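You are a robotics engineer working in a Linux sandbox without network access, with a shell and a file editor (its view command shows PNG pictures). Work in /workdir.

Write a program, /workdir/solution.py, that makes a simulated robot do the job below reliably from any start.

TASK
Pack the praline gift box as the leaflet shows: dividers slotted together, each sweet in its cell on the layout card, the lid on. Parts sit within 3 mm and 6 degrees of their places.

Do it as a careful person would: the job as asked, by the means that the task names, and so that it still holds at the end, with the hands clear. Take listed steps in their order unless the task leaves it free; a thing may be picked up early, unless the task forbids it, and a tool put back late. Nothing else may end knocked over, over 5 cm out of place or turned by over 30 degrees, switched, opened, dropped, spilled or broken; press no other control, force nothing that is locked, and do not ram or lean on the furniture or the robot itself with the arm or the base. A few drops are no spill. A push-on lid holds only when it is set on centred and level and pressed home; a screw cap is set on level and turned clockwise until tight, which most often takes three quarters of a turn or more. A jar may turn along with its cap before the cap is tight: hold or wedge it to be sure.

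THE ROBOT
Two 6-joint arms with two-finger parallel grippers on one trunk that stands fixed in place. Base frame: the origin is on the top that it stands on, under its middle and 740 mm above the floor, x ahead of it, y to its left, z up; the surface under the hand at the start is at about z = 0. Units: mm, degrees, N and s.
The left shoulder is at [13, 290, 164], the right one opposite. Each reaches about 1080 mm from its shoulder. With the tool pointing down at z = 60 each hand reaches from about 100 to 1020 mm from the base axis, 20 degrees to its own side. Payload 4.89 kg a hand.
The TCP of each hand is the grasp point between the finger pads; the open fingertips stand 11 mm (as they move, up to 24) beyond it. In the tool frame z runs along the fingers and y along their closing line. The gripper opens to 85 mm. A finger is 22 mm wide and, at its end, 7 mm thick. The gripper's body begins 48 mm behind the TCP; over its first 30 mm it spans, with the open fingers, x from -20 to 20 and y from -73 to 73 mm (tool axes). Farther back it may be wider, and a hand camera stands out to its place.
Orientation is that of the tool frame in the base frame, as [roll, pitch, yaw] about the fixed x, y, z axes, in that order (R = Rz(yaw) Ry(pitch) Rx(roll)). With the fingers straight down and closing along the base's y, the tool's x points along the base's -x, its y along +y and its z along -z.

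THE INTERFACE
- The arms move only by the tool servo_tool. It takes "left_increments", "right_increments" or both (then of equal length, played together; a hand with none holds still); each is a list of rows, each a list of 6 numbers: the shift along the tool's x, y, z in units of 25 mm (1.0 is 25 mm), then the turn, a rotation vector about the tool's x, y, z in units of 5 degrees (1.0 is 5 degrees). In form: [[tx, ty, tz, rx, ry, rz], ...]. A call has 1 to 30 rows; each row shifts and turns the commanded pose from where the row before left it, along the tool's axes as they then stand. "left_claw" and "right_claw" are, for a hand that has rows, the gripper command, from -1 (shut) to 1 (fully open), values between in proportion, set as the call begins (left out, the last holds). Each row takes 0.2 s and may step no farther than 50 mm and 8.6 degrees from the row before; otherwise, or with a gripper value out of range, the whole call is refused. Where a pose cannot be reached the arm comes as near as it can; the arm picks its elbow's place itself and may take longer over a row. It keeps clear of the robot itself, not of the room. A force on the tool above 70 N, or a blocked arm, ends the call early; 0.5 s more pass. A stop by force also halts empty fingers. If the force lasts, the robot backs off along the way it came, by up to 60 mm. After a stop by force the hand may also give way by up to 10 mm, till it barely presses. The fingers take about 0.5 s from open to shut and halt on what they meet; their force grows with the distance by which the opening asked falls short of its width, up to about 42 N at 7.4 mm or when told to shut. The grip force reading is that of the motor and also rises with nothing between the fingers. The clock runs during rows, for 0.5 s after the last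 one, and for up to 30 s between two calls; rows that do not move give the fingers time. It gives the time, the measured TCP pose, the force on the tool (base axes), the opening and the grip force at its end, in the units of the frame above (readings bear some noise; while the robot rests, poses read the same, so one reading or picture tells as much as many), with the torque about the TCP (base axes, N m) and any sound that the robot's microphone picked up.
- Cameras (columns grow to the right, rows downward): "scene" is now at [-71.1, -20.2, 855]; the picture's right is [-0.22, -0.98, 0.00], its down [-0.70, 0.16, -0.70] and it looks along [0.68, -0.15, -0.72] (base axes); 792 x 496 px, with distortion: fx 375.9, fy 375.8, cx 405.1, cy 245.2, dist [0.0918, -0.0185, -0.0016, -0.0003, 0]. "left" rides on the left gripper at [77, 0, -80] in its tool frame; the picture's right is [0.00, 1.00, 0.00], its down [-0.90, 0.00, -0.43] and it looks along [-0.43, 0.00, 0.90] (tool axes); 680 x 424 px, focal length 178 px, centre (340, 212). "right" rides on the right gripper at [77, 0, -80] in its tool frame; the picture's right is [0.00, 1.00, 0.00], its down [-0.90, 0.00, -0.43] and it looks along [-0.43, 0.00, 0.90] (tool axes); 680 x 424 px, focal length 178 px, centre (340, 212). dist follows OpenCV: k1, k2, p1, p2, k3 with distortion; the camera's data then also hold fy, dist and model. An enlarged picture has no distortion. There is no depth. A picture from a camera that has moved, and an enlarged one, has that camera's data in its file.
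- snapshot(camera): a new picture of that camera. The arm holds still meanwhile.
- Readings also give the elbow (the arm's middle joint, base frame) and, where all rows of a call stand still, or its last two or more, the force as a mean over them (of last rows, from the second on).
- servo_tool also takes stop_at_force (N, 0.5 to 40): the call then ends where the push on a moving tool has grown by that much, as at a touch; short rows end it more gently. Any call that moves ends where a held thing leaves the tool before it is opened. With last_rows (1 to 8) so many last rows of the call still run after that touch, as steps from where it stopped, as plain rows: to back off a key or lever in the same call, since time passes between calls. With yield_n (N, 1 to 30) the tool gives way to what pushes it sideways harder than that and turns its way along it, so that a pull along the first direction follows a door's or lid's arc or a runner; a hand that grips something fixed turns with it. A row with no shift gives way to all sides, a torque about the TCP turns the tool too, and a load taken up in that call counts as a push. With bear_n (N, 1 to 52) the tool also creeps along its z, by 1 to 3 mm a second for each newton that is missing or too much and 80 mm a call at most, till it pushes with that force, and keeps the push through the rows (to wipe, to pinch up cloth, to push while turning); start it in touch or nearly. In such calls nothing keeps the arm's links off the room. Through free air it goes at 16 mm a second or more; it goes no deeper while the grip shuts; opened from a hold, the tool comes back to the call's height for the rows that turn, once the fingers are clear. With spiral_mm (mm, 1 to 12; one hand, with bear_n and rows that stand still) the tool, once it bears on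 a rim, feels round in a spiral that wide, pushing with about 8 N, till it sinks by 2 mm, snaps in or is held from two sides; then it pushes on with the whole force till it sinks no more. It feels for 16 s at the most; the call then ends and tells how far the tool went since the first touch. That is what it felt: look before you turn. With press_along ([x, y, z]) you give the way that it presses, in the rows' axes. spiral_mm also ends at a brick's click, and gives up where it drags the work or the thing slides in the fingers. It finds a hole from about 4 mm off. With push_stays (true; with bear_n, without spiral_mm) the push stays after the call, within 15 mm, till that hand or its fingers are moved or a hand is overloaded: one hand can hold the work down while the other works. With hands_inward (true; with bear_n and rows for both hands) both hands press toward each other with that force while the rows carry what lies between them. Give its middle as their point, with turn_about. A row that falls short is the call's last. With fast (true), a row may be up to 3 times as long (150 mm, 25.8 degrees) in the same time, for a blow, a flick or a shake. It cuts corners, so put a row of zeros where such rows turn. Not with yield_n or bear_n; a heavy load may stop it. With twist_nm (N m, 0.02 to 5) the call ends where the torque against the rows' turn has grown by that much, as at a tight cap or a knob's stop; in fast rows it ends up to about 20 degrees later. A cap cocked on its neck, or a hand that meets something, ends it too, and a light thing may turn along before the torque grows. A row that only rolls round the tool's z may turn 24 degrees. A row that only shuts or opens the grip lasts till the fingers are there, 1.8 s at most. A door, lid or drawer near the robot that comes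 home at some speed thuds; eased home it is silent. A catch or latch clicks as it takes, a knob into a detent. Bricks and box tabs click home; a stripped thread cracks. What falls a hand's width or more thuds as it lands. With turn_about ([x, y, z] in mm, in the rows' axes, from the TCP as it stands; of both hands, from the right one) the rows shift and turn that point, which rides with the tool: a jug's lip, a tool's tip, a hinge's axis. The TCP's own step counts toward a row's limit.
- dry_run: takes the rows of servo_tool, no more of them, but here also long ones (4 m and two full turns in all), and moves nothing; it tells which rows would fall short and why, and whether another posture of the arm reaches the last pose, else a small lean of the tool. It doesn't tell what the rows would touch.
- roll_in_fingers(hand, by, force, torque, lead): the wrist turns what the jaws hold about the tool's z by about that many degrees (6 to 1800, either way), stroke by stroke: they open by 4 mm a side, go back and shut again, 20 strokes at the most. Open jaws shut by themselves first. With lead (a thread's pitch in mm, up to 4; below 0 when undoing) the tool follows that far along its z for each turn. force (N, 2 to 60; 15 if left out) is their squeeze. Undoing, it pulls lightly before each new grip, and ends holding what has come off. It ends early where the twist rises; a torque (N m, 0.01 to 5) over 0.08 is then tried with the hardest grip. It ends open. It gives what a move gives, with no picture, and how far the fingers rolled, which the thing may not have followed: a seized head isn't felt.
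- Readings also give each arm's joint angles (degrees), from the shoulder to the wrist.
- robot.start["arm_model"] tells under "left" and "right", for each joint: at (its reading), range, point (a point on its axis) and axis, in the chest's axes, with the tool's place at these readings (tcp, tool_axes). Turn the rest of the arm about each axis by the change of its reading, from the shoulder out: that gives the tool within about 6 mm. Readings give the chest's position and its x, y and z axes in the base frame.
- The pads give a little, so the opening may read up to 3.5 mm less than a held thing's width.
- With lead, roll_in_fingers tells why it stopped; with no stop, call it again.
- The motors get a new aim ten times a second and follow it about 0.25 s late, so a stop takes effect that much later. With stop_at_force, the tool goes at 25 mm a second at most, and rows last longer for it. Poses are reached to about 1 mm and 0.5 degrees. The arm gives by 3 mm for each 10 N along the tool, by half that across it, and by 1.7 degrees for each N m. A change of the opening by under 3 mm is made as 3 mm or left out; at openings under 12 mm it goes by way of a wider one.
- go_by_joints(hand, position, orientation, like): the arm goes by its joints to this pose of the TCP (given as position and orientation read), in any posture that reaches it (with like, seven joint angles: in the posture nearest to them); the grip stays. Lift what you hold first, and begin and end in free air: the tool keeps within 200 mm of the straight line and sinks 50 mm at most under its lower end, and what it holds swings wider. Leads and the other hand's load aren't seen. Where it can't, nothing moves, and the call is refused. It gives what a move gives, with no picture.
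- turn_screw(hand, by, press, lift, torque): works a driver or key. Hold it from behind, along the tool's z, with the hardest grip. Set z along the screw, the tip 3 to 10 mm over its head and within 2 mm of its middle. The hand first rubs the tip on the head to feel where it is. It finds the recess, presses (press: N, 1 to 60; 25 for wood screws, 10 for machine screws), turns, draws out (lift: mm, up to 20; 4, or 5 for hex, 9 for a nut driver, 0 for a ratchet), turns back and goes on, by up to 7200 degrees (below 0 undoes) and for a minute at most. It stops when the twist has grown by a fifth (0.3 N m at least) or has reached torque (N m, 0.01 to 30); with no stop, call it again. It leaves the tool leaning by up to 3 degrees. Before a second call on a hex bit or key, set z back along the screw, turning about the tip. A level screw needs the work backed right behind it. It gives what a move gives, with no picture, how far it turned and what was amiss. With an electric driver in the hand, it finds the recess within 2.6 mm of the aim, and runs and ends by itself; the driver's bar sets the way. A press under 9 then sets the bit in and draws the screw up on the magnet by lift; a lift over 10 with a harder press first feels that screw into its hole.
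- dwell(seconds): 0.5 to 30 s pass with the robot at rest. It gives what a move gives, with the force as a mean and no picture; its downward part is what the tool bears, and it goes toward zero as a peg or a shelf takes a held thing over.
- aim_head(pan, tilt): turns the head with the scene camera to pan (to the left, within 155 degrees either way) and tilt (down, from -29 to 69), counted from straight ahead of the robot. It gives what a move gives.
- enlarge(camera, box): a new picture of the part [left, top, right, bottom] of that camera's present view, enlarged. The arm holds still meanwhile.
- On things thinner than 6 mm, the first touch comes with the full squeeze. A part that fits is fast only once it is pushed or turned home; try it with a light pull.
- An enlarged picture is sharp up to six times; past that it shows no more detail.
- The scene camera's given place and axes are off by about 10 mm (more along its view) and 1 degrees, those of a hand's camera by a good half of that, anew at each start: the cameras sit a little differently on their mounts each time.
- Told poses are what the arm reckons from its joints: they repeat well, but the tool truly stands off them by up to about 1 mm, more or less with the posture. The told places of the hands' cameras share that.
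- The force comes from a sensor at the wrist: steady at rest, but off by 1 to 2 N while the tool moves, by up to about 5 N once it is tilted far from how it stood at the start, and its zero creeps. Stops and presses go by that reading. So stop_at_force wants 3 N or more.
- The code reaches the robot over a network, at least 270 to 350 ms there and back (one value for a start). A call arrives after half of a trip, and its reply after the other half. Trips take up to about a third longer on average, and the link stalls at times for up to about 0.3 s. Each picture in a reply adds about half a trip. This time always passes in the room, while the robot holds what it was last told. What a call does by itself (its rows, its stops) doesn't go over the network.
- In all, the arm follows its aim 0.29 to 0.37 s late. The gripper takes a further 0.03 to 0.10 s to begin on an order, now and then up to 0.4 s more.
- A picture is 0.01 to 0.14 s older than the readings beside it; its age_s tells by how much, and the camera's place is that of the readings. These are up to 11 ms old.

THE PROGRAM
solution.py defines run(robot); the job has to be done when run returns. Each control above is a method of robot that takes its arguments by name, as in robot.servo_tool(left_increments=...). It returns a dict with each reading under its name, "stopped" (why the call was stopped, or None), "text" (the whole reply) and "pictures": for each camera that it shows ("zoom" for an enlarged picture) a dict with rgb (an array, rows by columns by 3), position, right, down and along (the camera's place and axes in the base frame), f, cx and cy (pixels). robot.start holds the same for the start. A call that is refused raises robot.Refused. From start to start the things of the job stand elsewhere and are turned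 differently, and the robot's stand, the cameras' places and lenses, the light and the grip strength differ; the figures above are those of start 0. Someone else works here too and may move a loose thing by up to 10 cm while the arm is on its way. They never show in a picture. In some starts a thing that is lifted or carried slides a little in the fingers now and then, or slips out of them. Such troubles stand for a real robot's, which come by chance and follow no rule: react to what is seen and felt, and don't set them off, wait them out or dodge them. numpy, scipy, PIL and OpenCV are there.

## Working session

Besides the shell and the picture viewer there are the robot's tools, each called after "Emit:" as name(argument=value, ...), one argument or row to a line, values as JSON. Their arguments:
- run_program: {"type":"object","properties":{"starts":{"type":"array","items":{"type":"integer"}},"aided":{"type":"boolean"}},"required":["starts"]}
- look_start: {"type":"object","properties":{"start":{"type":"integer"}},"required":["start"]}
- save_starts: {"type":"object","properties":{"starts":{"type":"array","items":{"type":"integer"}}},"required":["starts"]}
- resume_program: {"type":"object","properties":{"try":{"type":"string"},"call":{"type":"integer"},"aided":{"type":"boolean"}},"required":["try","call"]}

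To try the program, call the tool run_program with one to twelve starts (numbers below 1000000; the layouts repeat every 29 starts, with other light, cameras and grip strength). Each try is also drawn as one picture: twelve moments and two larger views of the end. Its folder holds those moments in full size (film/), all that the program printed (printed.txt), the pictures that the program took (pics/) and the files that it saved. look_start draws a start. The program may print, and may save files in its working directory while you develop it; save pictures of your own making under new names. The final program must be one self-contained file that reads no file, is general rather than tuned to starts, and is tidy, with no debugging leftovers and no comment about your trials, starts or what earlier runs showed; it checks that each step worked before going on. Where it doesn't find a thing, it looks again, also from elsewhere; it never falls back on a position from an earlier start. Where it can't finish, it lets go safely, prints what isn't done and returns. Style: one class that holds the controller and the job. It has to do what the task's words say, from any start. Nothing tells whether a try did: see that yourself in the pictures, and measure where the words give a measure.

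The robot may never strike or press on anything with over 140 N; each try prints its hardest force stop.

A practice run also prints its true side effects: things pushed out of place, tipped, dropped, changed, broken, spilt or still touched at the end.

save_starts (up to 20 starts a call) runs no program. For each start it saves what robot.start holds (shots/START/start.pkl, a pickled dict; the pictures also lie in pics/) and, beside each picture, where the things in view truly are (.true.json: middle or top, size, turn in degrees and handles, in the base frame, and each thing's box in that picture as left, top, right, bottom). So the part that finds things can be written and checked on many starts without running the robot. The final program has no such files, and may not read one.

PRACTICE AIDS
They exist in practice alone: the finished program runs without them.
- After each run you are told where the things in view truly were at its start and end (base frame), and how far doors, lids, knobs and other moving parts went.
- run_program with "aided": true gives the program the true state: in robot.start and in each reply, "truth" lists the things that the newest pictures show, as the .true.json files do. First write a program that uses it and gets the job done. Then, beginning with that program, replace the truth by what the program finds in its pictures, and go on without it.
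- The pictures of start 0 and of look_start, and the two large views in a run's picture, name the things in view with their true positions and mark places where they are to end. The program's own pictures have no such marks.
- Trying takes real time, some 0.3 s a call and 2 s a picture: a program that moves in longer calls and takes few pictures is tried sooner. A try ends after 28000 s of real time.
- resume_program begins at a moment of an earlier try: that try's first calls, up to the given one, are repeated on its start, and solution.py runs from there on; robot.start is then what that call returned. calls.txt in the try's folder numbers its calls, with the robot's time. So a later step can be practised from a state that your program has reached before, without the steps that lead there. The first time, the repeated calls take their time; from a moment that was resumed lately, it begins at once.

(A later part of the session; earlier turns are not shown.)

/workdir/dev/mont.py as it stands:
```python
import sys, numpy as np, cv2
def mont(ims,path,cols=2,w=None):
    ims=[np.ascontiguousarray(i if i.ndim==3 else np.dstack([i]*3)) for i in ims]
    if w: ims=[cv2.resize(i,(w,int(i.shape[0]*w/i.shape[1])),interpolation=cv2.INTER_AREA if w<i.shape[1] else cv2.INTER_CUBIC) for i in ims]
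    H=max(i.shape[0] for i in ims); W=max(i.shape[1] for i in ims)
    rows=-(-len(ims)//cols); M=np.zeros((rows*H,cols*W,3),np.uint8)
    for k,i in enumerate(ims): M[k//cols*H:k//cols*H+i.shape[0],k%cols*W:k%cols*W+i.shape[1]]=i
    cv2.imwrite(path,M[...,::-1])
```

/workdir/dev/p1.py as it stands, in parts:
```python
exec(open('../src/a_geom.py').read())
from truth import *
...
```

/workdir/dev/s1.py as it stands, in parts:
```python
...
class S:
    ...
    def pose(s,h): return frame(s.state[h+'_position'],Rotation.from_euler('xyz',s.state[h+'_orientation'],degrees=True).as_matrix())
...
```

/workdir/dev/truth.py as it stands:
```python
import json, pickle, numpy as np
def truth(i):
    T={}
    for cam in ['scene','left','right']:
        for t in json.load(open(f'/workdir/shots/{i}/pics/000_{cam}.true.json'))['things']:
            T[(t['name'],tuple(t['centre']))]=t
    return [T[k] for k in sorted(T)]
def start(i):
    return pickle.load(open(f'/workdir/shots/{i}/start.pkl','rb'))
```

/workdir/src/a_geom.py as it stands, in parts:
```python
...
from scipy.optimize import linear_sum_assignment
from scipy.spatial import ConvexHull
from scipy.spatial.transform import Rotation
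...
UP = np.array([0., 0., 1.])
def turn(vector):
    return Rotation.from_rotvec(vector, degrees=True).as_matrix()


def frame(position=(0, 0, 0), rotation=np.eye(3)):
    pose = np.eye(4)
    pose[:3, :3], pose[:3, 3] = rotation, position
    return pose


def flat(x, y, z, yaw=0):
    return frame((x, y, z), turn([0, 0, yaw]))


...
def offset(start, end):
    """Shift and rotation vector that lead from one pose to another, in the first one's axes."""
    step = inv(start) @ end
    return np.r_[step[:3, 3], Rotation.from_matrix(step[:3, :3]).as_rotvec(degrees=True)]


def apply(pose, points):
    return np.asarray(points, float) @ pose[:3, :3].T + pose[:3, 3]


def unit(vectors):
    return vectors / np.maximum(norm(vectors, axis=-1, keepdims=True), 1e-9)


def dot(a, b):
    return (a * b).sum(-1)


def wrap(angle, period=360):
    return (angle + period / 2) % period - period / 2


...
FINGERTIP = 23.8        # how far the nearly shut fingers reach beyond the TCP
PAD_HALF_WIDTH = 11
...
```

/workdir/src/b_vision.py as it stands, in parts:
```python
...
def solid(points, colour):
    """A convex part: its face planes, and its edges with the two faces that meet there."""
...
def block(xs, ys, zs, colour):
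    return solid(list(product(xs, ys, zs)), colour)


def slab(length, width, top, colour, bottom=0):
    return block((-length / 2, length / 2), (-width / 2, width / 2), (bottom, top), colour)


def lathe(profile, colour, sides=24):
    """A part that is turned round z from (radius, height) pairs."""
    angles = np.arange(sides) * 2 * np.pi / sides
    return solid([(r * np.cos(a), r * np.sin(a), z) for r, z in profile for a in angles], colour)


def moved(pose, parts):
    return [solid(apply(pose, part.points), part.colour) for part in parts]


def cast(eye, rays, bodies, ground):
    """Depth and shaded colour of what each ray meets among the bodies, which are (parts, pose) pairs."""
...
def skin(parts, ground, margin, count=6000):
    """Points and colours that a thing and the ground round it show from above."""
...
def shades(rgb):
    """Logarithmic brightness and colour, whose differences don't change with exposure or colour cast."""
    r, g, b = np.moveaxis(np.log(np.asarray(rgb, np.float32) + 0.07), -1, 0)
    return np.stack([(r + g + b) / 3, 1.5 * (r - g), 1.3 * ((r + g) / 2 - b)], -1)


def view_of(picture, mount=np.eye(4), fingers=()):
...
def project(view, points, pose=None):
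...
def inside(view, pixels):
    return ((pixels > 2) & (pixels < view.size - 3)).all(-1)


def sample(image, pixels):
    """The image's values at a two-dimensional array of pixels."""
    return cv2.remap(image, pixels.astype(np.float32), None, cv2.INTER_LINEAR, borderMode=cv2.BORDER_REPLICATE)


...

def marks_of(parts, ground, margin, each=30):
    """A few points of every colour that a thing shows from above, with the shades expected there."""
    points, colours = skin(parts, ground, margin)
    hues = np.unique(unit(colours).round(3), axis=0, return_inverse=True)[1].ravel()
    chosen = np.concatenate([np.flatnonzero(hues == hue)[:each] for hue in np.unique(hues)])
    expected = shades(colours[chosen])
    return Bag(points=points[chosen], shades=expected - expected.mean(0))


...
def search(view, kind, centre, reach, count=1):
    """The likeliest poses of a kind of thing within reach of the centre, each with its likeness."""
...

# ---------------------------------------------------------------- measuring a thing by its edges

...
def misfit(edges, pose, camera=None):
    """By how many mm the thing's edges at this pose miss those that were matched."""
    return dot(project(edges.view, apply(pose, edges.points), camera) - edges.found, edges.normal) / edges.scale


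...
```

View /workdir/dev/a.png

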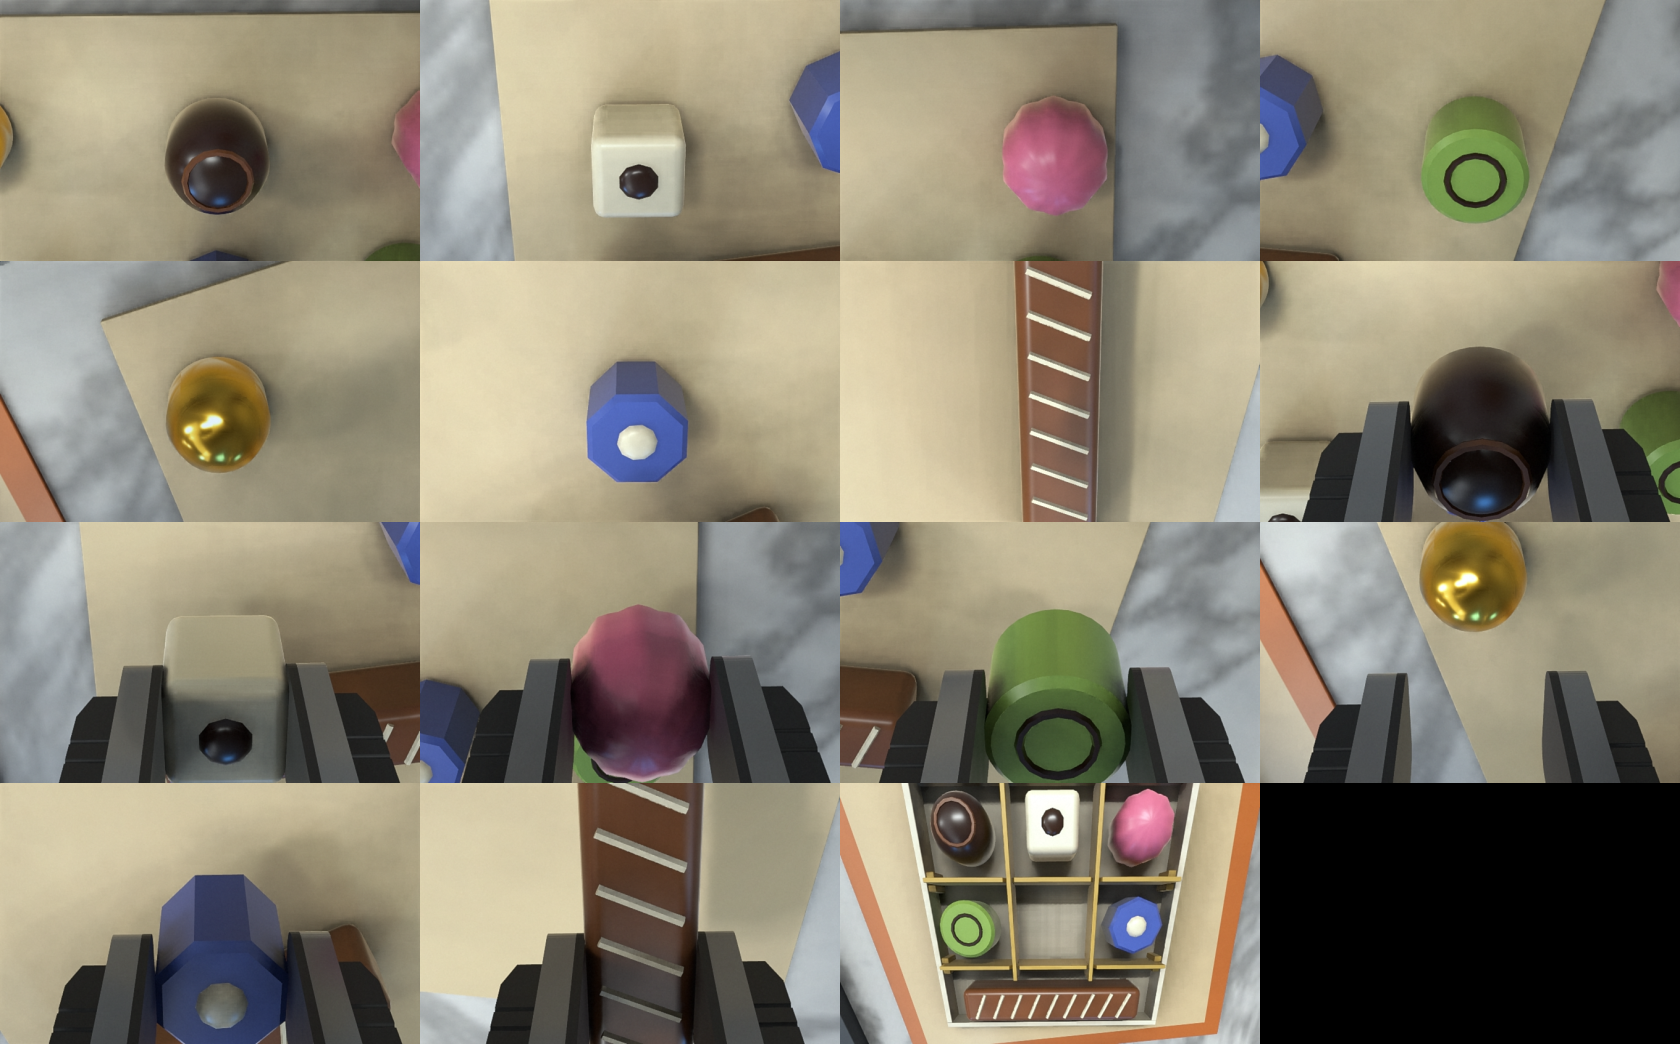

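```bash
cd /workdir && cat > src/c_models.py <<'E'


# ---------------------------------------------------------------- the things of the job

MARBLE, PAPER, CREAM, SHADED = (.8, .79, .78), (.8, .8, .84), (1, .97, .89), (.75, .72, .64)
TAN, ORANGE, GOLD, FOIL = (.85, .75, .57), (.87, .48, .27), (.9, .73, .33), (.62, .44, .08)
WINE, SLATE, BROWN, DARK = (.42, .22, .31), (.29, .3, .32), (.48, .28, .19), (.2, .14, .13)
PINK, GREEN, BLUE, UNKNOWN = (.85, .4, .56), (.45, .64, .27), (.3, .39, .76), (np.nan,) * 3

MAT_TOP, BOARD_TOP, RACK_SLOT, RACK_TOP = 2, 3, 5, 11   # over the table
FLOOR, DIVIDER_TOP = 4, 24                              # over the box's foot
GUIDES, CROSSINGS = (18, -24), (-21, 21)                # where long and short dividers stand in the box
SHORT_MIDDLE, BAR_ROW = 13.5, -43.6
CELLS = [(x, y) for y in (39, -3) for x in (-42, 0, 42)]
SHEET = frame(rotation=turn([60, 0, 0]))                # the leaflet and the card lean back
DISCS = [(x, y, 1) for y in (148, 87) for x in (-66.7, 0, 66.7)]
DOME = [(12.3, 0), (13.5, 8), (13.4, 12), (12.5, 16), (10.5, 20), (7, 23), (2.5, 25)]


def thing_of(name, parts, ground, period, step, foot=0, margin=6, **more):
    """A thing not yet found. It looks alike every period degrees, and is searched for on a grid of this step."""
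    rims = [np.linspace(start, end, int(norm(end - start) / 10) + 2)
            for part in parts for start, end in part.edges if norm(end - start) > 15]
    body = np.vstack([*rims, skin(parts, ground, 0, 120)[0]])
    return Bag(name=name, parts=parts, ground=ground, period=period, step=step, foot=foot, pose=None, body=body,
               marks=marks_of(parts, ground, margin), radius=norm(body[:, :2], axis=1).max(),
               height=body[:, 2].max(), **more)


def rounded(length, width, top, radius, colour):
    corners = [(sx * (length / 2 - radius + radius * inset * np.cos(a)),
                sy * (width / 2 - radius + radius * inset * np.sin(a)), z)
               for sx, sy, a in product((-1, 1), (-1, 1), np.radians([0, 45, 90]))
               for inset, z in ((1, 0), (1, top - radius), (0.7, top - 0.3 * radius), (0.1, top))]
    return solid(corners, colour)


def bead(top, colour):
    return lathe([(4.5, top - 3), (4.2, top - 1.6), (2.5, top - 0.3)], colour, 10)


def the_mat():
    parts = [slab(225, 200, MAT_TOP - 0.1, ORANGE), slab(205, 180, MAT_TOP, TAN)]
    return thing_of('mat', parts, MARBLE, 180, 5, margin=12)


def the_box():
    parts = [slab(138, 132, FLOOR - 0.1, WINE), slab(127, 121, FLOOR, SHADED, 2)]
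    guides = []
    for side in (-1, 1):
        parts += [block((-65, 65), (59 * side, 62 * side), (2, 18), CREAM),
                  block((62 * side, 65 * side), (-60, 60), (2, 18), CREAM)]
        guides += [block((58 * side, 63 * side), (y + 1.4 * k, y + 4.4 * k), (2, 17), GOLD)
                   for y in GUIDES for k in (-1, 1)]
    return thing_of('box', parts + guides, TAN, 180, 2, MAT_TOP, 8, key=guides)


def the_rack():
    return thing_of('rack', [slab(150, 180, RACK_TOP, SLATE)], MARBLE, 180, 5, margin=12)


def divider(long, place):
    """Long dividers have their notches up, short ones down and towards one end."""
    half, notches = (61.5, CROSSINGS) if long else (45, [y - SHORT_MIDDLE for y in GUIDES[::-1]])
    parts = [slab(2 * half, 2, 10)] if False else []
    spine, teeth = ((0, 10), (9, 20)) if long else ((10, 20), (0, 11))
    ends = [-half, *(x + k * 1.35 for x in notches for k in (-1, 1)), half]
    parts = [block((-half, half), (-1, 1), spine, GOLD)]
    parts += [block(ends[k:k + 2], (-1, 1), teeth, GOLD) for k in (0, 2, 4)]
    holes = [block((x - 1.35, x + 1.35), (-1.1, 1.1), (6, 10), DARK) for x in notches]
    grips = [0] if long else [np.mean(notches), np.mean(notches) + 42]
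    return thing_of(('long' if long else 'short') + ' divider', parts, SLATE, 180, 1.5, RACK_SLOT, 5,
                    place=place, symmetry=180 if long else 360, key=None if long else holes, width=2, soft=False,
                    grips=[(x, 10, yaw) for x in grips for yaw in (0, 180)])


def sweet(name, parts, symmetry, width, grip_height, grip_yaws=range(0, 360, 30)):
    """A sweet; a round one has no symmetry angle."""
    return thing_of(name, parts, TAN, symmetry or 1, 2, BOARD_TOP, place=None, symmetry=symmetry, width=width,
                    soft=True, grips=[(0, grip_height, yaw) for yaw in grip_yaws])


def the_pralines():
    return [sweet('raspberry praline', [lathe(DOME, PINK)], None, 27, 12),
            sweet('pistachio praline', [lathe([(13.5, 0), (13.5, 20.5), (11.5, 23)], GREEN)], None, 27, 15),
            sweet('blueberry praline', [lathe([(13.5, 0), (13.5, 20), (11.5, 22)], BLUE, 8), bead(24, CREAM)],
                  45, 25, 15, np.arange(22.5, 360, 45)),
            sweet('dark praline', [lathe(DOME, DARK)], None, 27, 12),
            sweet('foiled praline', [lathe(DOME, FOIL)], None, 27, 11),
            sweet('white praline', [rounded(23, 23, 22, 2.5, CREAM), bead(24, DARK)], 90, 23, 14, range(0, 360, 90))]


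def the_bar():
    return sweet('marzipan bar', [rounded(100, 20, 23, 2.5, BROWN)], 180, 20, 15, (0, 180))


def the_lid():
    parts = [slab(136.7, 130.7, 33, WINE), slab(137, 16, 33.15, GOLD), slab(16, 131, 33.15, GOLD)]
    bow = rounded(68, 19, 51, 4, UNKNOWN)
    lid = thing_of('lid', parts + [slab(68, 19, 51, GOLD, 30)], MARBLE, 180, 4, margin=10, place=flat(0, 0, FLOOR),
                   symmetry=180, width=20, soft=False, grips=[(x, 38, yaw) for x in (0, -18, 18) for yaw in (0, 180)])
    lid.parts = parts + [bow]
    return lid


def sheet(name, width, height, prints):
    """A leaning sheet with its frame in the middle of its lower edge, and dark patches printed on it."""
    parts = [block((-width / 2, width / 2), (0, height), (-2, 0), PAPER)]
    parts += [block((x - a, x + a), (y - b, y + b), (0, 0.2), colour) for x, y, a, b, colour in prints]
    return thing_of(name, moved(SHEET, parts), MARBLE, 360, 6, margin=0)


def the_leaflet():
    return sheet('leaflet', 420, 306, [(136, 46, 34, 33, (.4, .27, .27)), (0, 52, 33, 30, (.38, .24, .26)),
                                       (-134, 42, 22, 20, (.36, .24, .25)), (130, 128, 22, 6, (.3, .25, .22))])


def the_card():
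    discs = [(x, y, 15, 15, (.48, .42 + 0.02 * (y > 100), .4)) for x, y, _ in DISCS]
    return sheet('layout card', 220, 206, [(0, 30, 80, 13, (.46, .31, .26)), *discs])


FINGERS = [block((-PAD_HALF_WIDTH - 1, PAD_HALF_WIDTH + 1), (0, 9), (-20, FINGERTIP + 1), UNKNOWN),
           solid(list(product((-15, 15), (1, 16), (16,))) + list(product((-21, 21), (-10, 45), (-50,))), UNKNOWN)]
E
sed -i '/if False else \[\]/d' src/c_models.py
cat > dev/core.py <<'E'
import sys,glob,pickle
for f in ('a_geom','b_vision','c_models'): exec(open(f'/workdir/src/{f}.py').read())
from mont import *
from truth import *
np.set_printoptions(precision=2,suppress=True,linewidth=200)
def tp(t):
    P=flat(*t['centre'][:2],t['foot_top_z'][0],t['yaw'])
    return P@frame((0,-t['size'][1]/2,0)) if t['name'] in('praline leaflet','layout card') else P
ALIAS={'box':'gift box','lid':'ribboned lid','leaflet':'praline leaflet','mat':'gift box'}
def err(th,pose,T):
    c=[tp(t) for t in T if t['name']==ALIAS.get(th.name,th.name)]
    if not c: return None
    P=min(c,key=lambda P:norm(P[:2,3]-pose[:2,3])); e=offset(P,pose); e[5]=wrap(e[5],th.period) if th.period>1 else 0; return e
def load(run): return pickle.load(open(glob.glob(f'/workdir/runs/{run}*/log.pkl')[0],'rb'))
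def draw(v,outs=(),pose=None):
    im=v.rgb.copy()
    for e in outs:
        if e.view is not v: continue
        ok=(abs(misfit(e,pose))<.3+.3/e.scale)&(e.weight>.3)
        for p,o in zip(project(v,apply(pose,e.points)),ok): cv2.circle(im,tuple((p*16).round().astype(int)),16,(0,255,0) if o else (255,0,0),-1,cv2.LINE_AA,4)
    return im
E
cat > dev/u3.py <<'E'
from core import *
import time
t0=time.time()
K=[the_mat(),the_box(),the_rack(),the_lid(),the_leaflet(),the_card(),the_bar(),*the_pralines(),divider(1,None),divider(0,None)]
print(time.time()-t0,[(k.name,len(k.marks.points),len(k.body)) for k in K])
for run,i in (('018_start32',3),('018_start35',6),('018_start29',0)):
  L=load(run); T=truth(i); B=tp([t for t in T if t['name']=='gift box'][0])
  for l in L:
    v=view_of(l['pic']); out=f"{run} {l['tag']} {l['cam']}: "
    for k in K:
        if l['tag']=='high':
            if k.name!='mat': continue
            c,r=np.array([600,0,0.]),650
        elif l['tag'] in('over0','over1'):
            if k.name not in('rack','lid','leaflet','layout card'): continue
            c,r=B[:3,3]*[1,1,0],500
        elif l['tag']=='over0R' and ('praline' in k.name or 'bar' in k.name or k.name=='box'): c,r=apply(B,[200 if k.name!='box' else 0,0,0]),200 if k.name!='box' else 50
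        elif l['tag']=='over0L' and 'divider' in k.name: c,r=apply(B,[-210,0,3]),90
        else: continue
        t0=time.time(); f=search(v,k,c,r)[0]; e=err(k,f.pose,T)
        out+=f" {k.name[:6]} {f.likeness:.2f} {'' if e is None else e[[0,1,5]].round()} ({time.time()-t0:.1f}s)"
    print(out)
E
cd dev && python3 u3.py
```

```text
0.22798871994018555 [('mat', 90, 472), ('box', 147, 632), ('rack', 60, 268), ('lid', 90, 504), ('leaflet', 150, 622), ('layout card', 120, 608), ('marzipan bar', 60, 256), ('raspberry praline', 60, 120), ('pistachio praline', 60, 216), ('blueberry praline', 90, 152), ('dark praline', 60, 120), ('foiled praline', 60, 120), ('white praline', 90, 204), ('long divider', 60, 236), ('short divider', 60, 204)]
018_start32 high left:  mat 0.79 [ -3. -10.  -2.] (0.6s)
018_start32 high right:  mat 0.85 [  1. -18.  -2.] (0.6s)
018_start32 high scene:  mat 0.77 [15. -2. -2.] (0.6s)
018_start32 over0 left:  rack 0.83  (0.2s) lid 0.57 [12.  7.  1.] (0.5s) leafle 0.57 [  2.  36. 178.] (1.8s) layout 0.61 [300. -70. -81.] (0.8s)
018_start32 over0L left:  long d 0.65 [6. 0. 0.] (0.2s) short  0.66 [ 1. 44.  0.] (0.1s)
018_start32 over0R left:  box 0.28 [ 49. -44.  87.] (0.2s) marzip 0.72 [-15. 213.  10.] (0.3s) raspbe 0.79 [-5.  0.  0.] (0.1s) pistac 0.82 [-5.  4.  0.] (0.0s) bluebe 0.91 [ -0.   2. -19.] (0.1s) dark p 0.82 [-3.  0.  0.] (0.1s) foiled 0.78 [-1.  1.  0.] (0.1s) white  0.82 [  2.   2. -12.] (0.1s)
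018_start32 over1 left:  rack 0.82  (0.2s) lid 0.62 [  3.   0. -89.] (0.5s) leafle 0.70 [-5. -0. -0.] (1.8s) layout 0.65 [513. -22.  99.] (0.8s)
018_start32 over1L left: 
018_start32 over1R left: 
018_start35 high left:  mat 0.69 [-6. -3.  0.] (0.6s)
018_start35 high right:  mat 0.47 [-7. -4.  0.] (0.6s)
018_start35 high scene:  mat 0.62 [-2. -9. -2.] (0.6s)
018_start35 over0 left:  rack 0.80  (0.2s) lid 0.65 [3. 1. 1.] (0.5s) leafle 0.62 [ -5.  41. 177.] (1.8s) layout 0.58 [ 240. -250. -179.] (0.8s)
018_start35 over0L left:  long d 0.68 [ 0.  1. -1.] (0.2s) short  0.70 [ 8. 45. -1.] (0.1s)
018_start35 over0R left:  box 0.27 [ 29. -41.  -2.] (0.2s) marzip 0.70 [-63. 211.  52.] (0.3s) raspbe 0.54 [-7.  3.  0.] (0.1s) pistac 0.47 [-11.   3.   0.] (0.0s) bluebe 0.81 [-3.  4. -7.] (0.1s) dark p 0.68 [-76.  87.   0.] (0.1s) foiled 0.69 [-4.  1.  0.] (0.1s) white  0.76 [-3.  3. 36.] (0.1s)
018_start35 over1 left:  rack 0.82  (0.2s) lid 0.67 [ 4. -7.  1.] (0.5s) leafle 0.72 [-3. -4.  1.] (1.7s) layout 0.59 [ 875. -258.  -93.] (0.8s)
018_start35 over1L left: 
018_start35 over1R left: 
018_start29 high left:  mat 0.77 [-8. -2.  0.] (0.6s)
018_start29 high right:  mat 0.56 [0. 5. 0.] (0.6s)
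018_start29 high scene:  mat 0.50 [ 8. 13.  0.] (0.6s)
018_start29 over0 right:  rack 0.79  (0.2s) lid 0.71 [ 8. -6. -1.] (0.5s) leafle 0.43 [-421. -205.  -18.] (1.6s) layout 0.62 [320. -25. -67.] (0.7s)
018_start29 over0L right:  long d 0.70 [ 4. -9. -1.] (0.1s) short  0.73 [12. 35. -1.] (0.1s)
018_start29 over0R right:  box 0.28 [-15. -30. -49.] (0.2s) marzip 0.62 [-25.  -5.  11.] (0.2s) raspbe 0.71 [-13. -11.   0.] (0.1s) pistac 0.65 [-20. -10.   0.] (0.0s) bluebe 0.84 [ -9. -10.  -5.] (0.1s) dark p 0.70 [-11. -13.   0.] (0.1s) foiled 0.67 [-10. -11.   0.] (0.1s) white  0.79 [ -9.  -7. -15.] (0.1s)
```

```bash
cd /workdir && python3 - <<'E'
s=open('src/b_vision.py').read()
a=s.index("def marks_of("); b=s.index("# ---------------------------------------------------------------- measuring")
new='''def marks_of(parts, ground, margin, each=40):
    """A few points of every colour that a thing and the ground round it show from above."""
    points, colours = skin(parts, ground, margin)
    hues = np.unique(unit(colours).round(3), axis=0, return_inverse=True)[1].ravel()
    return points[np.concatenate([np.flatnonzero(hues == hue)[:each] for hue in np.unique(hues)])]


def expected_shades(thing, pose, eye, others=()):
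    """What the eye should see at the thing's marks, blurred by the step of the search, about its mean."""
    jitter = np.array(list(product((-0.7, 0, 0.7), (-0.7, 0, 0.7), (0,)))) * thing.step
    rays = apply(pose, thing.marks + jitter[:, None]).reshape(-1, 3) - eye
    colours = cast(eye, rays, [(thing.looks, pose), *others], thing.ground)[1]
    expected = shades(colours).reshape(len(jitter), -1, 3).mean(0)
    return expected - expected.mean(0)


def blurred_shades(view, thing, point):
    pixels_per_step = thing.step * view.focal[0] / norm(point - view.pose[:3, 3])
    return cv2.GaussianBlur(view.shades, (0, 0), 0.5 * pixels_per_step)


def scan(view, thing, centre, reach, yaws):
    """How well the thing's look from above agrees with the view, for each yaw and each place of a grid."""
    step, image = thing.step, blurred_shades(view, thing, centre)
    half, border = int(np.ceil(reach / step)), int(norm(thing.marks[:, :2], axis=1).max() / step) + 1
    axis = np.arange(-half - border, half + border + 1) * step
    grid = centre + np.stack(np.meshgrid(axis, axis, 0, indexing='ij'), -1)[:, :, 0]
    heights, backdrop, layers = np.round(thing.marks[:, 2] / step) * step, np.median(image, axis=(0, 1)), {}
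    for height in set(heights):
        pixels = project(view, grid + height * UP)
        layer = (sample(image, pixels) - backdrop) * inside(view, pixels)[..., None]
        layers[height] = np.stack([*np.moveaxis(layer, -1, 0), dot(layer, layer)])
    expected, span, scores = expected_shades(thing, np.eye(4), 1e5 * UP), 2 * half + 1, []
    for yaw in yaws:
        cells = np.round(apply(flat(0, 0, 0, yaw), thing.marks)[:, :2] / step).astype(int) + border
        sums, agreed = np.zeros((4, span, span), np.float32), np.zeros((3, span, span), np.float32)
        for (i, j), height, shade in zip(cells, heights, expected):
            seen = layers[height][:, i:i + span, j:j + span]
            sums += seen
            agreed += seen[:3] * shade[:, None, None]
        spread = sums[3] - (sums[:3] ** 2).sum(0) / len(cells)
        scores.append(2 * agreed.sum(0) / (spread + (expected ** 2).sum()))
    return np.array(scores), grid[border:-border, border:-border]


def compare(view, thing, pose, others=()):
    """The pose near the given one at which the thing looks most like the view, and that likeness, up to 1."""
    image = blurred_shades(view, thing, pose[:3, 3])
    for size in (1, 0.5, 0.25):
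        expected = expected_shades(thing, pose, view.pose[:3, 3], others)
        shifts = np.linspace(-2, 2, 5) * size * thing.step
        yaws = np.degrees(shifts / thing.radius) if thing.period > 1 else [0]
        poses = [pose @ flat(x, y, 0, yaw) for x, y, yaw in product(shifts, shifts, yaws)]
        pixels = project(view, np.array([apply(near, thing.marks) for near in poses]))
        seen = sample(image, pixels)
        seen = (seen - seen.mean(1, keepdims=True)) * inside(view, pixels)[..., None]
        scores = 2 * (seen * expected).sum((1, 2)) / (seen ** 2 + expected ** 2).sum((1, 2))
        pose = poses[scores.argmax()]
    return Bag(pose=pose, likeness=scores.max())


def search(view, thing, centre, reach, taken=(), others=(), count=8):
    """The thing's likeliest pose within reach of the centre, away from the points that other things take."""
    stride = np.degrees(2 * thing.step / thing.radius)
    yaws = np.linspace(0, thing.period, int(np.ceil(thing.period / stride)), endpoint=False)
    scores, grid = scan(view, thing, centre, reach, yaws)
    if len(taken):
        scores[:, KDTree(taken[:, :2]).query(grid[..., :2])[0] < 10] = -1
    found = []
    for _ in range(count):
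        k, i, j = np.unravel_index(scores.argmax(), scores.shape)
        found.append(compare(view, thing, flat(*grid[i, j], yaws[k]), others))
        alike = abs(wrap(yaws - yaws[k], thing.period)) < 3 * stride
        scores[alike[:, None, None] & (norm(grid - grid[i, j], axis=2) < 5 * thing.step)] = -1
    return max(found, key=lambda candidate: candidate.likeness)


'''
s=s[:a]+new+s[b:]
open('src/b_vision.py','w').write(s)
s=open('src/a_geom.py').read().replace('import ConvexHull','import ConvexHull, KDTree'); open('src/a_geom.py','w').write(s)
s=open('src/c_models.py').read()
s=s.replace('''def thing_of(name, parts, ground, period, step, foot=0, margin=6, **more):
    """A thing not yet found. It looks alike every period degrees, and is searched for on a grid of this step."""
    rims = [np.linspace(start, end, int(norm(end - start) / 10) + 2)
            for part in parts for start, end in part.edges if norm(end - start) > 15]
    body = np.vstack([*rims, skin(parts, ground, 0, 120)[0]])
    return Bag(name=name, parts=parts, ground=ground, period=period, step=step, foot=foot, pose=None, body=body,
               marks=marks_of(parts, ground, margin), radius=norm(body[:, :2], axis=1).max(),
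               height=body[:, 2].max(), **more)
''','''def thing_of(name, parts, ground, period, step, foot=0, margin=6, trim=(), **more):
    """A thing not yet found, which looks alike every period degrees and is searched for on a grid of this step.

    The edges of its parts are measured; its trim has no sharp shape and only helps to recognise it.
    """
    looks = [*parts, *trim]
    rims = [np.linspace(start, end, int(norm(end - start) / 10) + 2)
            for part in looks for start, end in part.edges if norm(end - start) > 15]
    body = np.vstack([*rims, skin(looks, ground, 0, 120)[0]])
    return Bag(name=name, parts=parts, looks=looks, ground=ground, period=period, step=step, foot=foot, pose=None,
               body=body, marks=marks_of(looks, ground, margin), radius=norm(body[:, :2], axis=1).max(),
               height=body[:, 2].max(), **more)
''')
s=s.replace('''    bow = rounded(68, 19, 51, 4, UNKNOWN)
    lid = thing_of('lid', parts + [slab(68, 19, 51, GOLD, 30)], MARBLE, 180, 4, margin=10, place=flat(0, 0, FLOOR),
                   symmetry=180, width=20, soft=False, grips=[(x, 38, yaw) for x in (0, -18, 18) for yaw in (0, 180)])
    lid.parts = parts + [bow]
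    return lid
''','''    bow = [rounded(68, 19, 50, 4, (.8, .64, .27))]
    return thing_of('lid', parts, MARBLE, 180, 4, margin=12, trim=bow, place=flat(0, 0, FLOOR), symmetry=180,
                    width=20, soft=False, grips=[(x, 38, yaw) for x in (0, -18, 18) for yaw in (0, 180)])
''')
s=s.replace('''def sweet(name, parts, symmetry, width, grip_height, grip_yaws=range(0, 360, 30)):''','''def sweet(name, parts, symmetry, width, grip_height, grip_yaws=range(0, 360, 30), trim=()):''')
s=s.replace("2, BOARD_TOP, place=None,","2, BOARD_TOP, 8, trim, place=None,")
s=s.replace('''    return sweet('marzipan bar', [rounded(100, 20, 23, 2.5, BROWN)], 180, 20, 15, (0, 180))''','''    stripes = [part for x in range(-40, 41, 10)
               for part in moved(flat(x, 0, 0, -22), [slab(1.5, 17, 24, CREAM, 22)])]
    return sweet('marzipan bar', [rounded(100, 20, 23, 2.5, BROWN)], 180, 20, 15, (0, 180), stripes)''')
open('src/c_models.py','w').write(s)
s=open('dev/u3.py').read().replace('len(k.marks.points)','len(k.marks)').replace('search(v,k,c,r)[0]','search(v,k,c,r)'); open('dev/u3.py','w').write(s)
E
cd dev && python3 u3.py | grep -v ': $'
```

```text
0.20743608474731445 [('mat', 120, 472), ('box', 187, 632), ('rack', 80, 268), ('lid', 160, 580), ('leaflet', 190, 622), ('layout card', 160, 608), ('marzipan bar', 120, 364), ('raspberry praline', 80, 120), ('pistachio praline', 80, 216), ('blueberry praline', 120, 152), ('dark praline', 80, 120), ('foiled praline', 80, 120), ('white praline', 120, 204), ('long divider', 80, 236), ('short divider', 80, 204)]
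018_start32 high left:  mat 0.81 [-5. -9. -2.] (0.8s)
018_start32 high right:  mat 0.86 [  1. -17.  -2.] (0.8s)
018_start32 high scene:  mat 0.78 [14. -2. -2.] (0.9s)
018_start32 over0 left:  rack 0.87  (0.4s) lid 0.93 [9. 6. 1.] (0.9s) leafle 0.57 [ 467. -556.  -35.] (2.1s) layout 0.61 [ 972. -418.  -29.] (1.2s)
018_start32 over0L left:  long d 0.79 [ 5. -0. -0.] (0.3s) short  0.77 [25. 45.  0.] (0.2s)
018_start32 over0R left:  box 0.24 [2. 1. 0.] (0.4s) marzip 0.67 [0. 2. 1.] (0.7s) raspbe 0.89 [-1.  2.  0.] (0.1s) pistac 0.86 [-0.  2.  0.] (0.1s) bluebe 0.91 [  1.   2. -19.] (0.2s) dark p 0.89 [0. 1. 0.] (0.1s) foiled 0.91 [1. 1. 0.] (0.1s) white  0.92 [ 2.  2. -8.] (0.2s)
018_start32 over1 left:  rack 0.87  (0.4s) lid 0.94 [2. 1. 1.] (1.0s) leafle 0.72 [-7. -3. -0.] (2.2s) layout 0.59 [514. -21. 100.] (1.2s)
018_start35 high left:  mat 0.71 [-6. -3. -0.] (1.0s)
018_start35 high right:  mat 0.50 [-6. -4. -2.] (1.0s)
018_start35 high scene:  mat 0.54 [-3. -9. -1.] (1.0s)
018_start35 over0 left:  rack 0.86  (0.4s) lid 0.90 [ 0.  1. -0.] (1.0s) leafle 0.53 [ -3.  37. 177.] (2.2s) layout 0.61 [ 241. -253.  176.] (1.2s)
018_start35 over0L left:  long d 0.80 [ 0.  1. -0.] (0.3s) short  0.89 [-0.  2.  0.] (0.2s)
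018_start35 over0R left:  box 0.37 [-3.  3. -1.] (0.4s) marzip 0.75 [-4.  4.  1.] (0.6s) raspbe 0.83 [-5.  4.  0.] (0.1s) pistac 0.82 [-5.  3.  0.] (0.1s) bluebe 0.91 [-3.  3.  6.] (0.2s) dark p 0.87 [-4.  1.  0.] (0.1s) foiled 0.80 [-3.  1.  0.] (0.1s) white  0.86 [-2.  2. -7.] (0.2s)
018_start35 over1 left:  rack 0.89  (0.4s) lid 0.91 [ 2. -7. -1.] (1.0s) leafle 0.76 [-4. -4.  0.] (2.2s) layout 0.56 [ 377. -191.   86.] (1.2s)
018_start29 high left:  mat 0.81 [-9. -0. -0.] (1.0s)
018_start29 high right:  mat 0.59 [0. 5. 0.] (1.0s)
018_start29 high scene:  mat 0.40 [ 8. 11.  0.] (1.0s)
018_start29 over0 right:  rack 0.84  (0.4s) lid 0.88 [ 7. -9.  0.] (1.0s) leafle 0.45 [-414. -180. -169.] (2.0s) layout 0.62 [ 433.  -46. -157.] (1.1s)
018_start29 over0L right:  long d 0.82 [ 4. -9. -0.] (0.3s) short  0.90 [ 2. -6. -0.] (0.2s)
018_start29 over0R right:  box 0.36 [-5. -8. -1.] (0.4s) marzip 0.74 [-10.  -8.   1.] (0.6s) raspbe 0.88 [-12. -12.   0.] (0.1s) pistac 0.81 [-12. -12.   0.] (0.1s) bluebe 0.92 [ -8. -11. -13.] (0.2s) dark p 0.88 [ -8. -14.   0.] (0.1s) foiled 0.84 [ -9. -11.   0.] (0.1s) white  0.91 [-9. -8. -4.] (0.2s)
```

```bash
cd /workdir/dev && cat > u4.py <<'E'
from core import *
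def card(cols,r=15,paper=PAPER,title=True):
    discs = [(x, y, r, r, c) for (x, y, _),c in zip(DISCS,cols)]
    return sheet('layout card', 220, 206, [(0, 30, 80, 13, (.46, .31, .26)), *discs]+[(0,188,95,6,(.5,.5,.53))]*title)
K=[the_card(),card([DARK,CREAM,PINK,GREEN,GOLD,BLUE]),card([(.4,.4,.4)]*6),the_leaflet()]
ims=[]
for run,i in (('018_start32',3),('018_start35',6),('018_start29',0)):
  L=load(run); T=truth(i); B=tp([t for t in T if t['name']=='gift box'][0])
  for l in L:
    if l['tag']=='over1' or l['cam']=='scene':
      v=view_of(l['pic']); out=f"{run} {l['tag']} {l['cam']}: "
      for k in K:
        P=tp([t for t in T if t['name']==ALIAS.get(k.name,k.name)][0]); f=compare(v,k,P); f=compare(v,k,f.pose); out+=f" {f.likeness:.2f} {err(k,f.pose,T)[[0,1,5]].round()}"
        if k is K[1] or k is K[3]:
            xs=np.arange(-220,220,1.); ys=np.arange(310,-10,-1.); X,Y=np.meshgrid(xs,ys); im=sample(l['pic']['rgb'],project(v,apply(f.pose@SHEET,np.dstack([X,Y,0*X]))))
            for p in apply(inv(SHEET),k.marks): cv2.circle(im,(int(p[0]+220),int(310-p[1])),1,(255,0,0),-1)
            ims.append(im)
      print(out)
mont(ims,'a.png',4)
E
python3 u4.py
```

```text
018_start32 high scene:  0.41 [16. 12. -1.] 0.95 [ 6. 18. -1.] 0.59 [15. 16. -1.] 0.81 [27. 27. -1.]
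018_start32 over1 left:  0.42 [15. -3.  2.] 0.95 [-1. -1. -1.] 0.60 [ 6. -2.  0.] 0.72 [-6. -2. -0.]
018_start35 high scene:  0.41 [17.  4. -8.] 0.96 [15.  4.  0.] 0.56 [22.  1.  1.] 0.84 [23.  6. -2.]
018_start35 over1 left:  0.35 [14. -7.  3.] 0.94 [-2. -6.  0.] 0.47 [-1. -8.  1.] 0.75 [-4. -4.  0.]
018_start29 high scene:  0.41 [ 3. 14. -2.] 0.94 [-4. 21. -1.] 0.56 [ 2. 16. -3.] 0.81 [39. 34. -4.]
```

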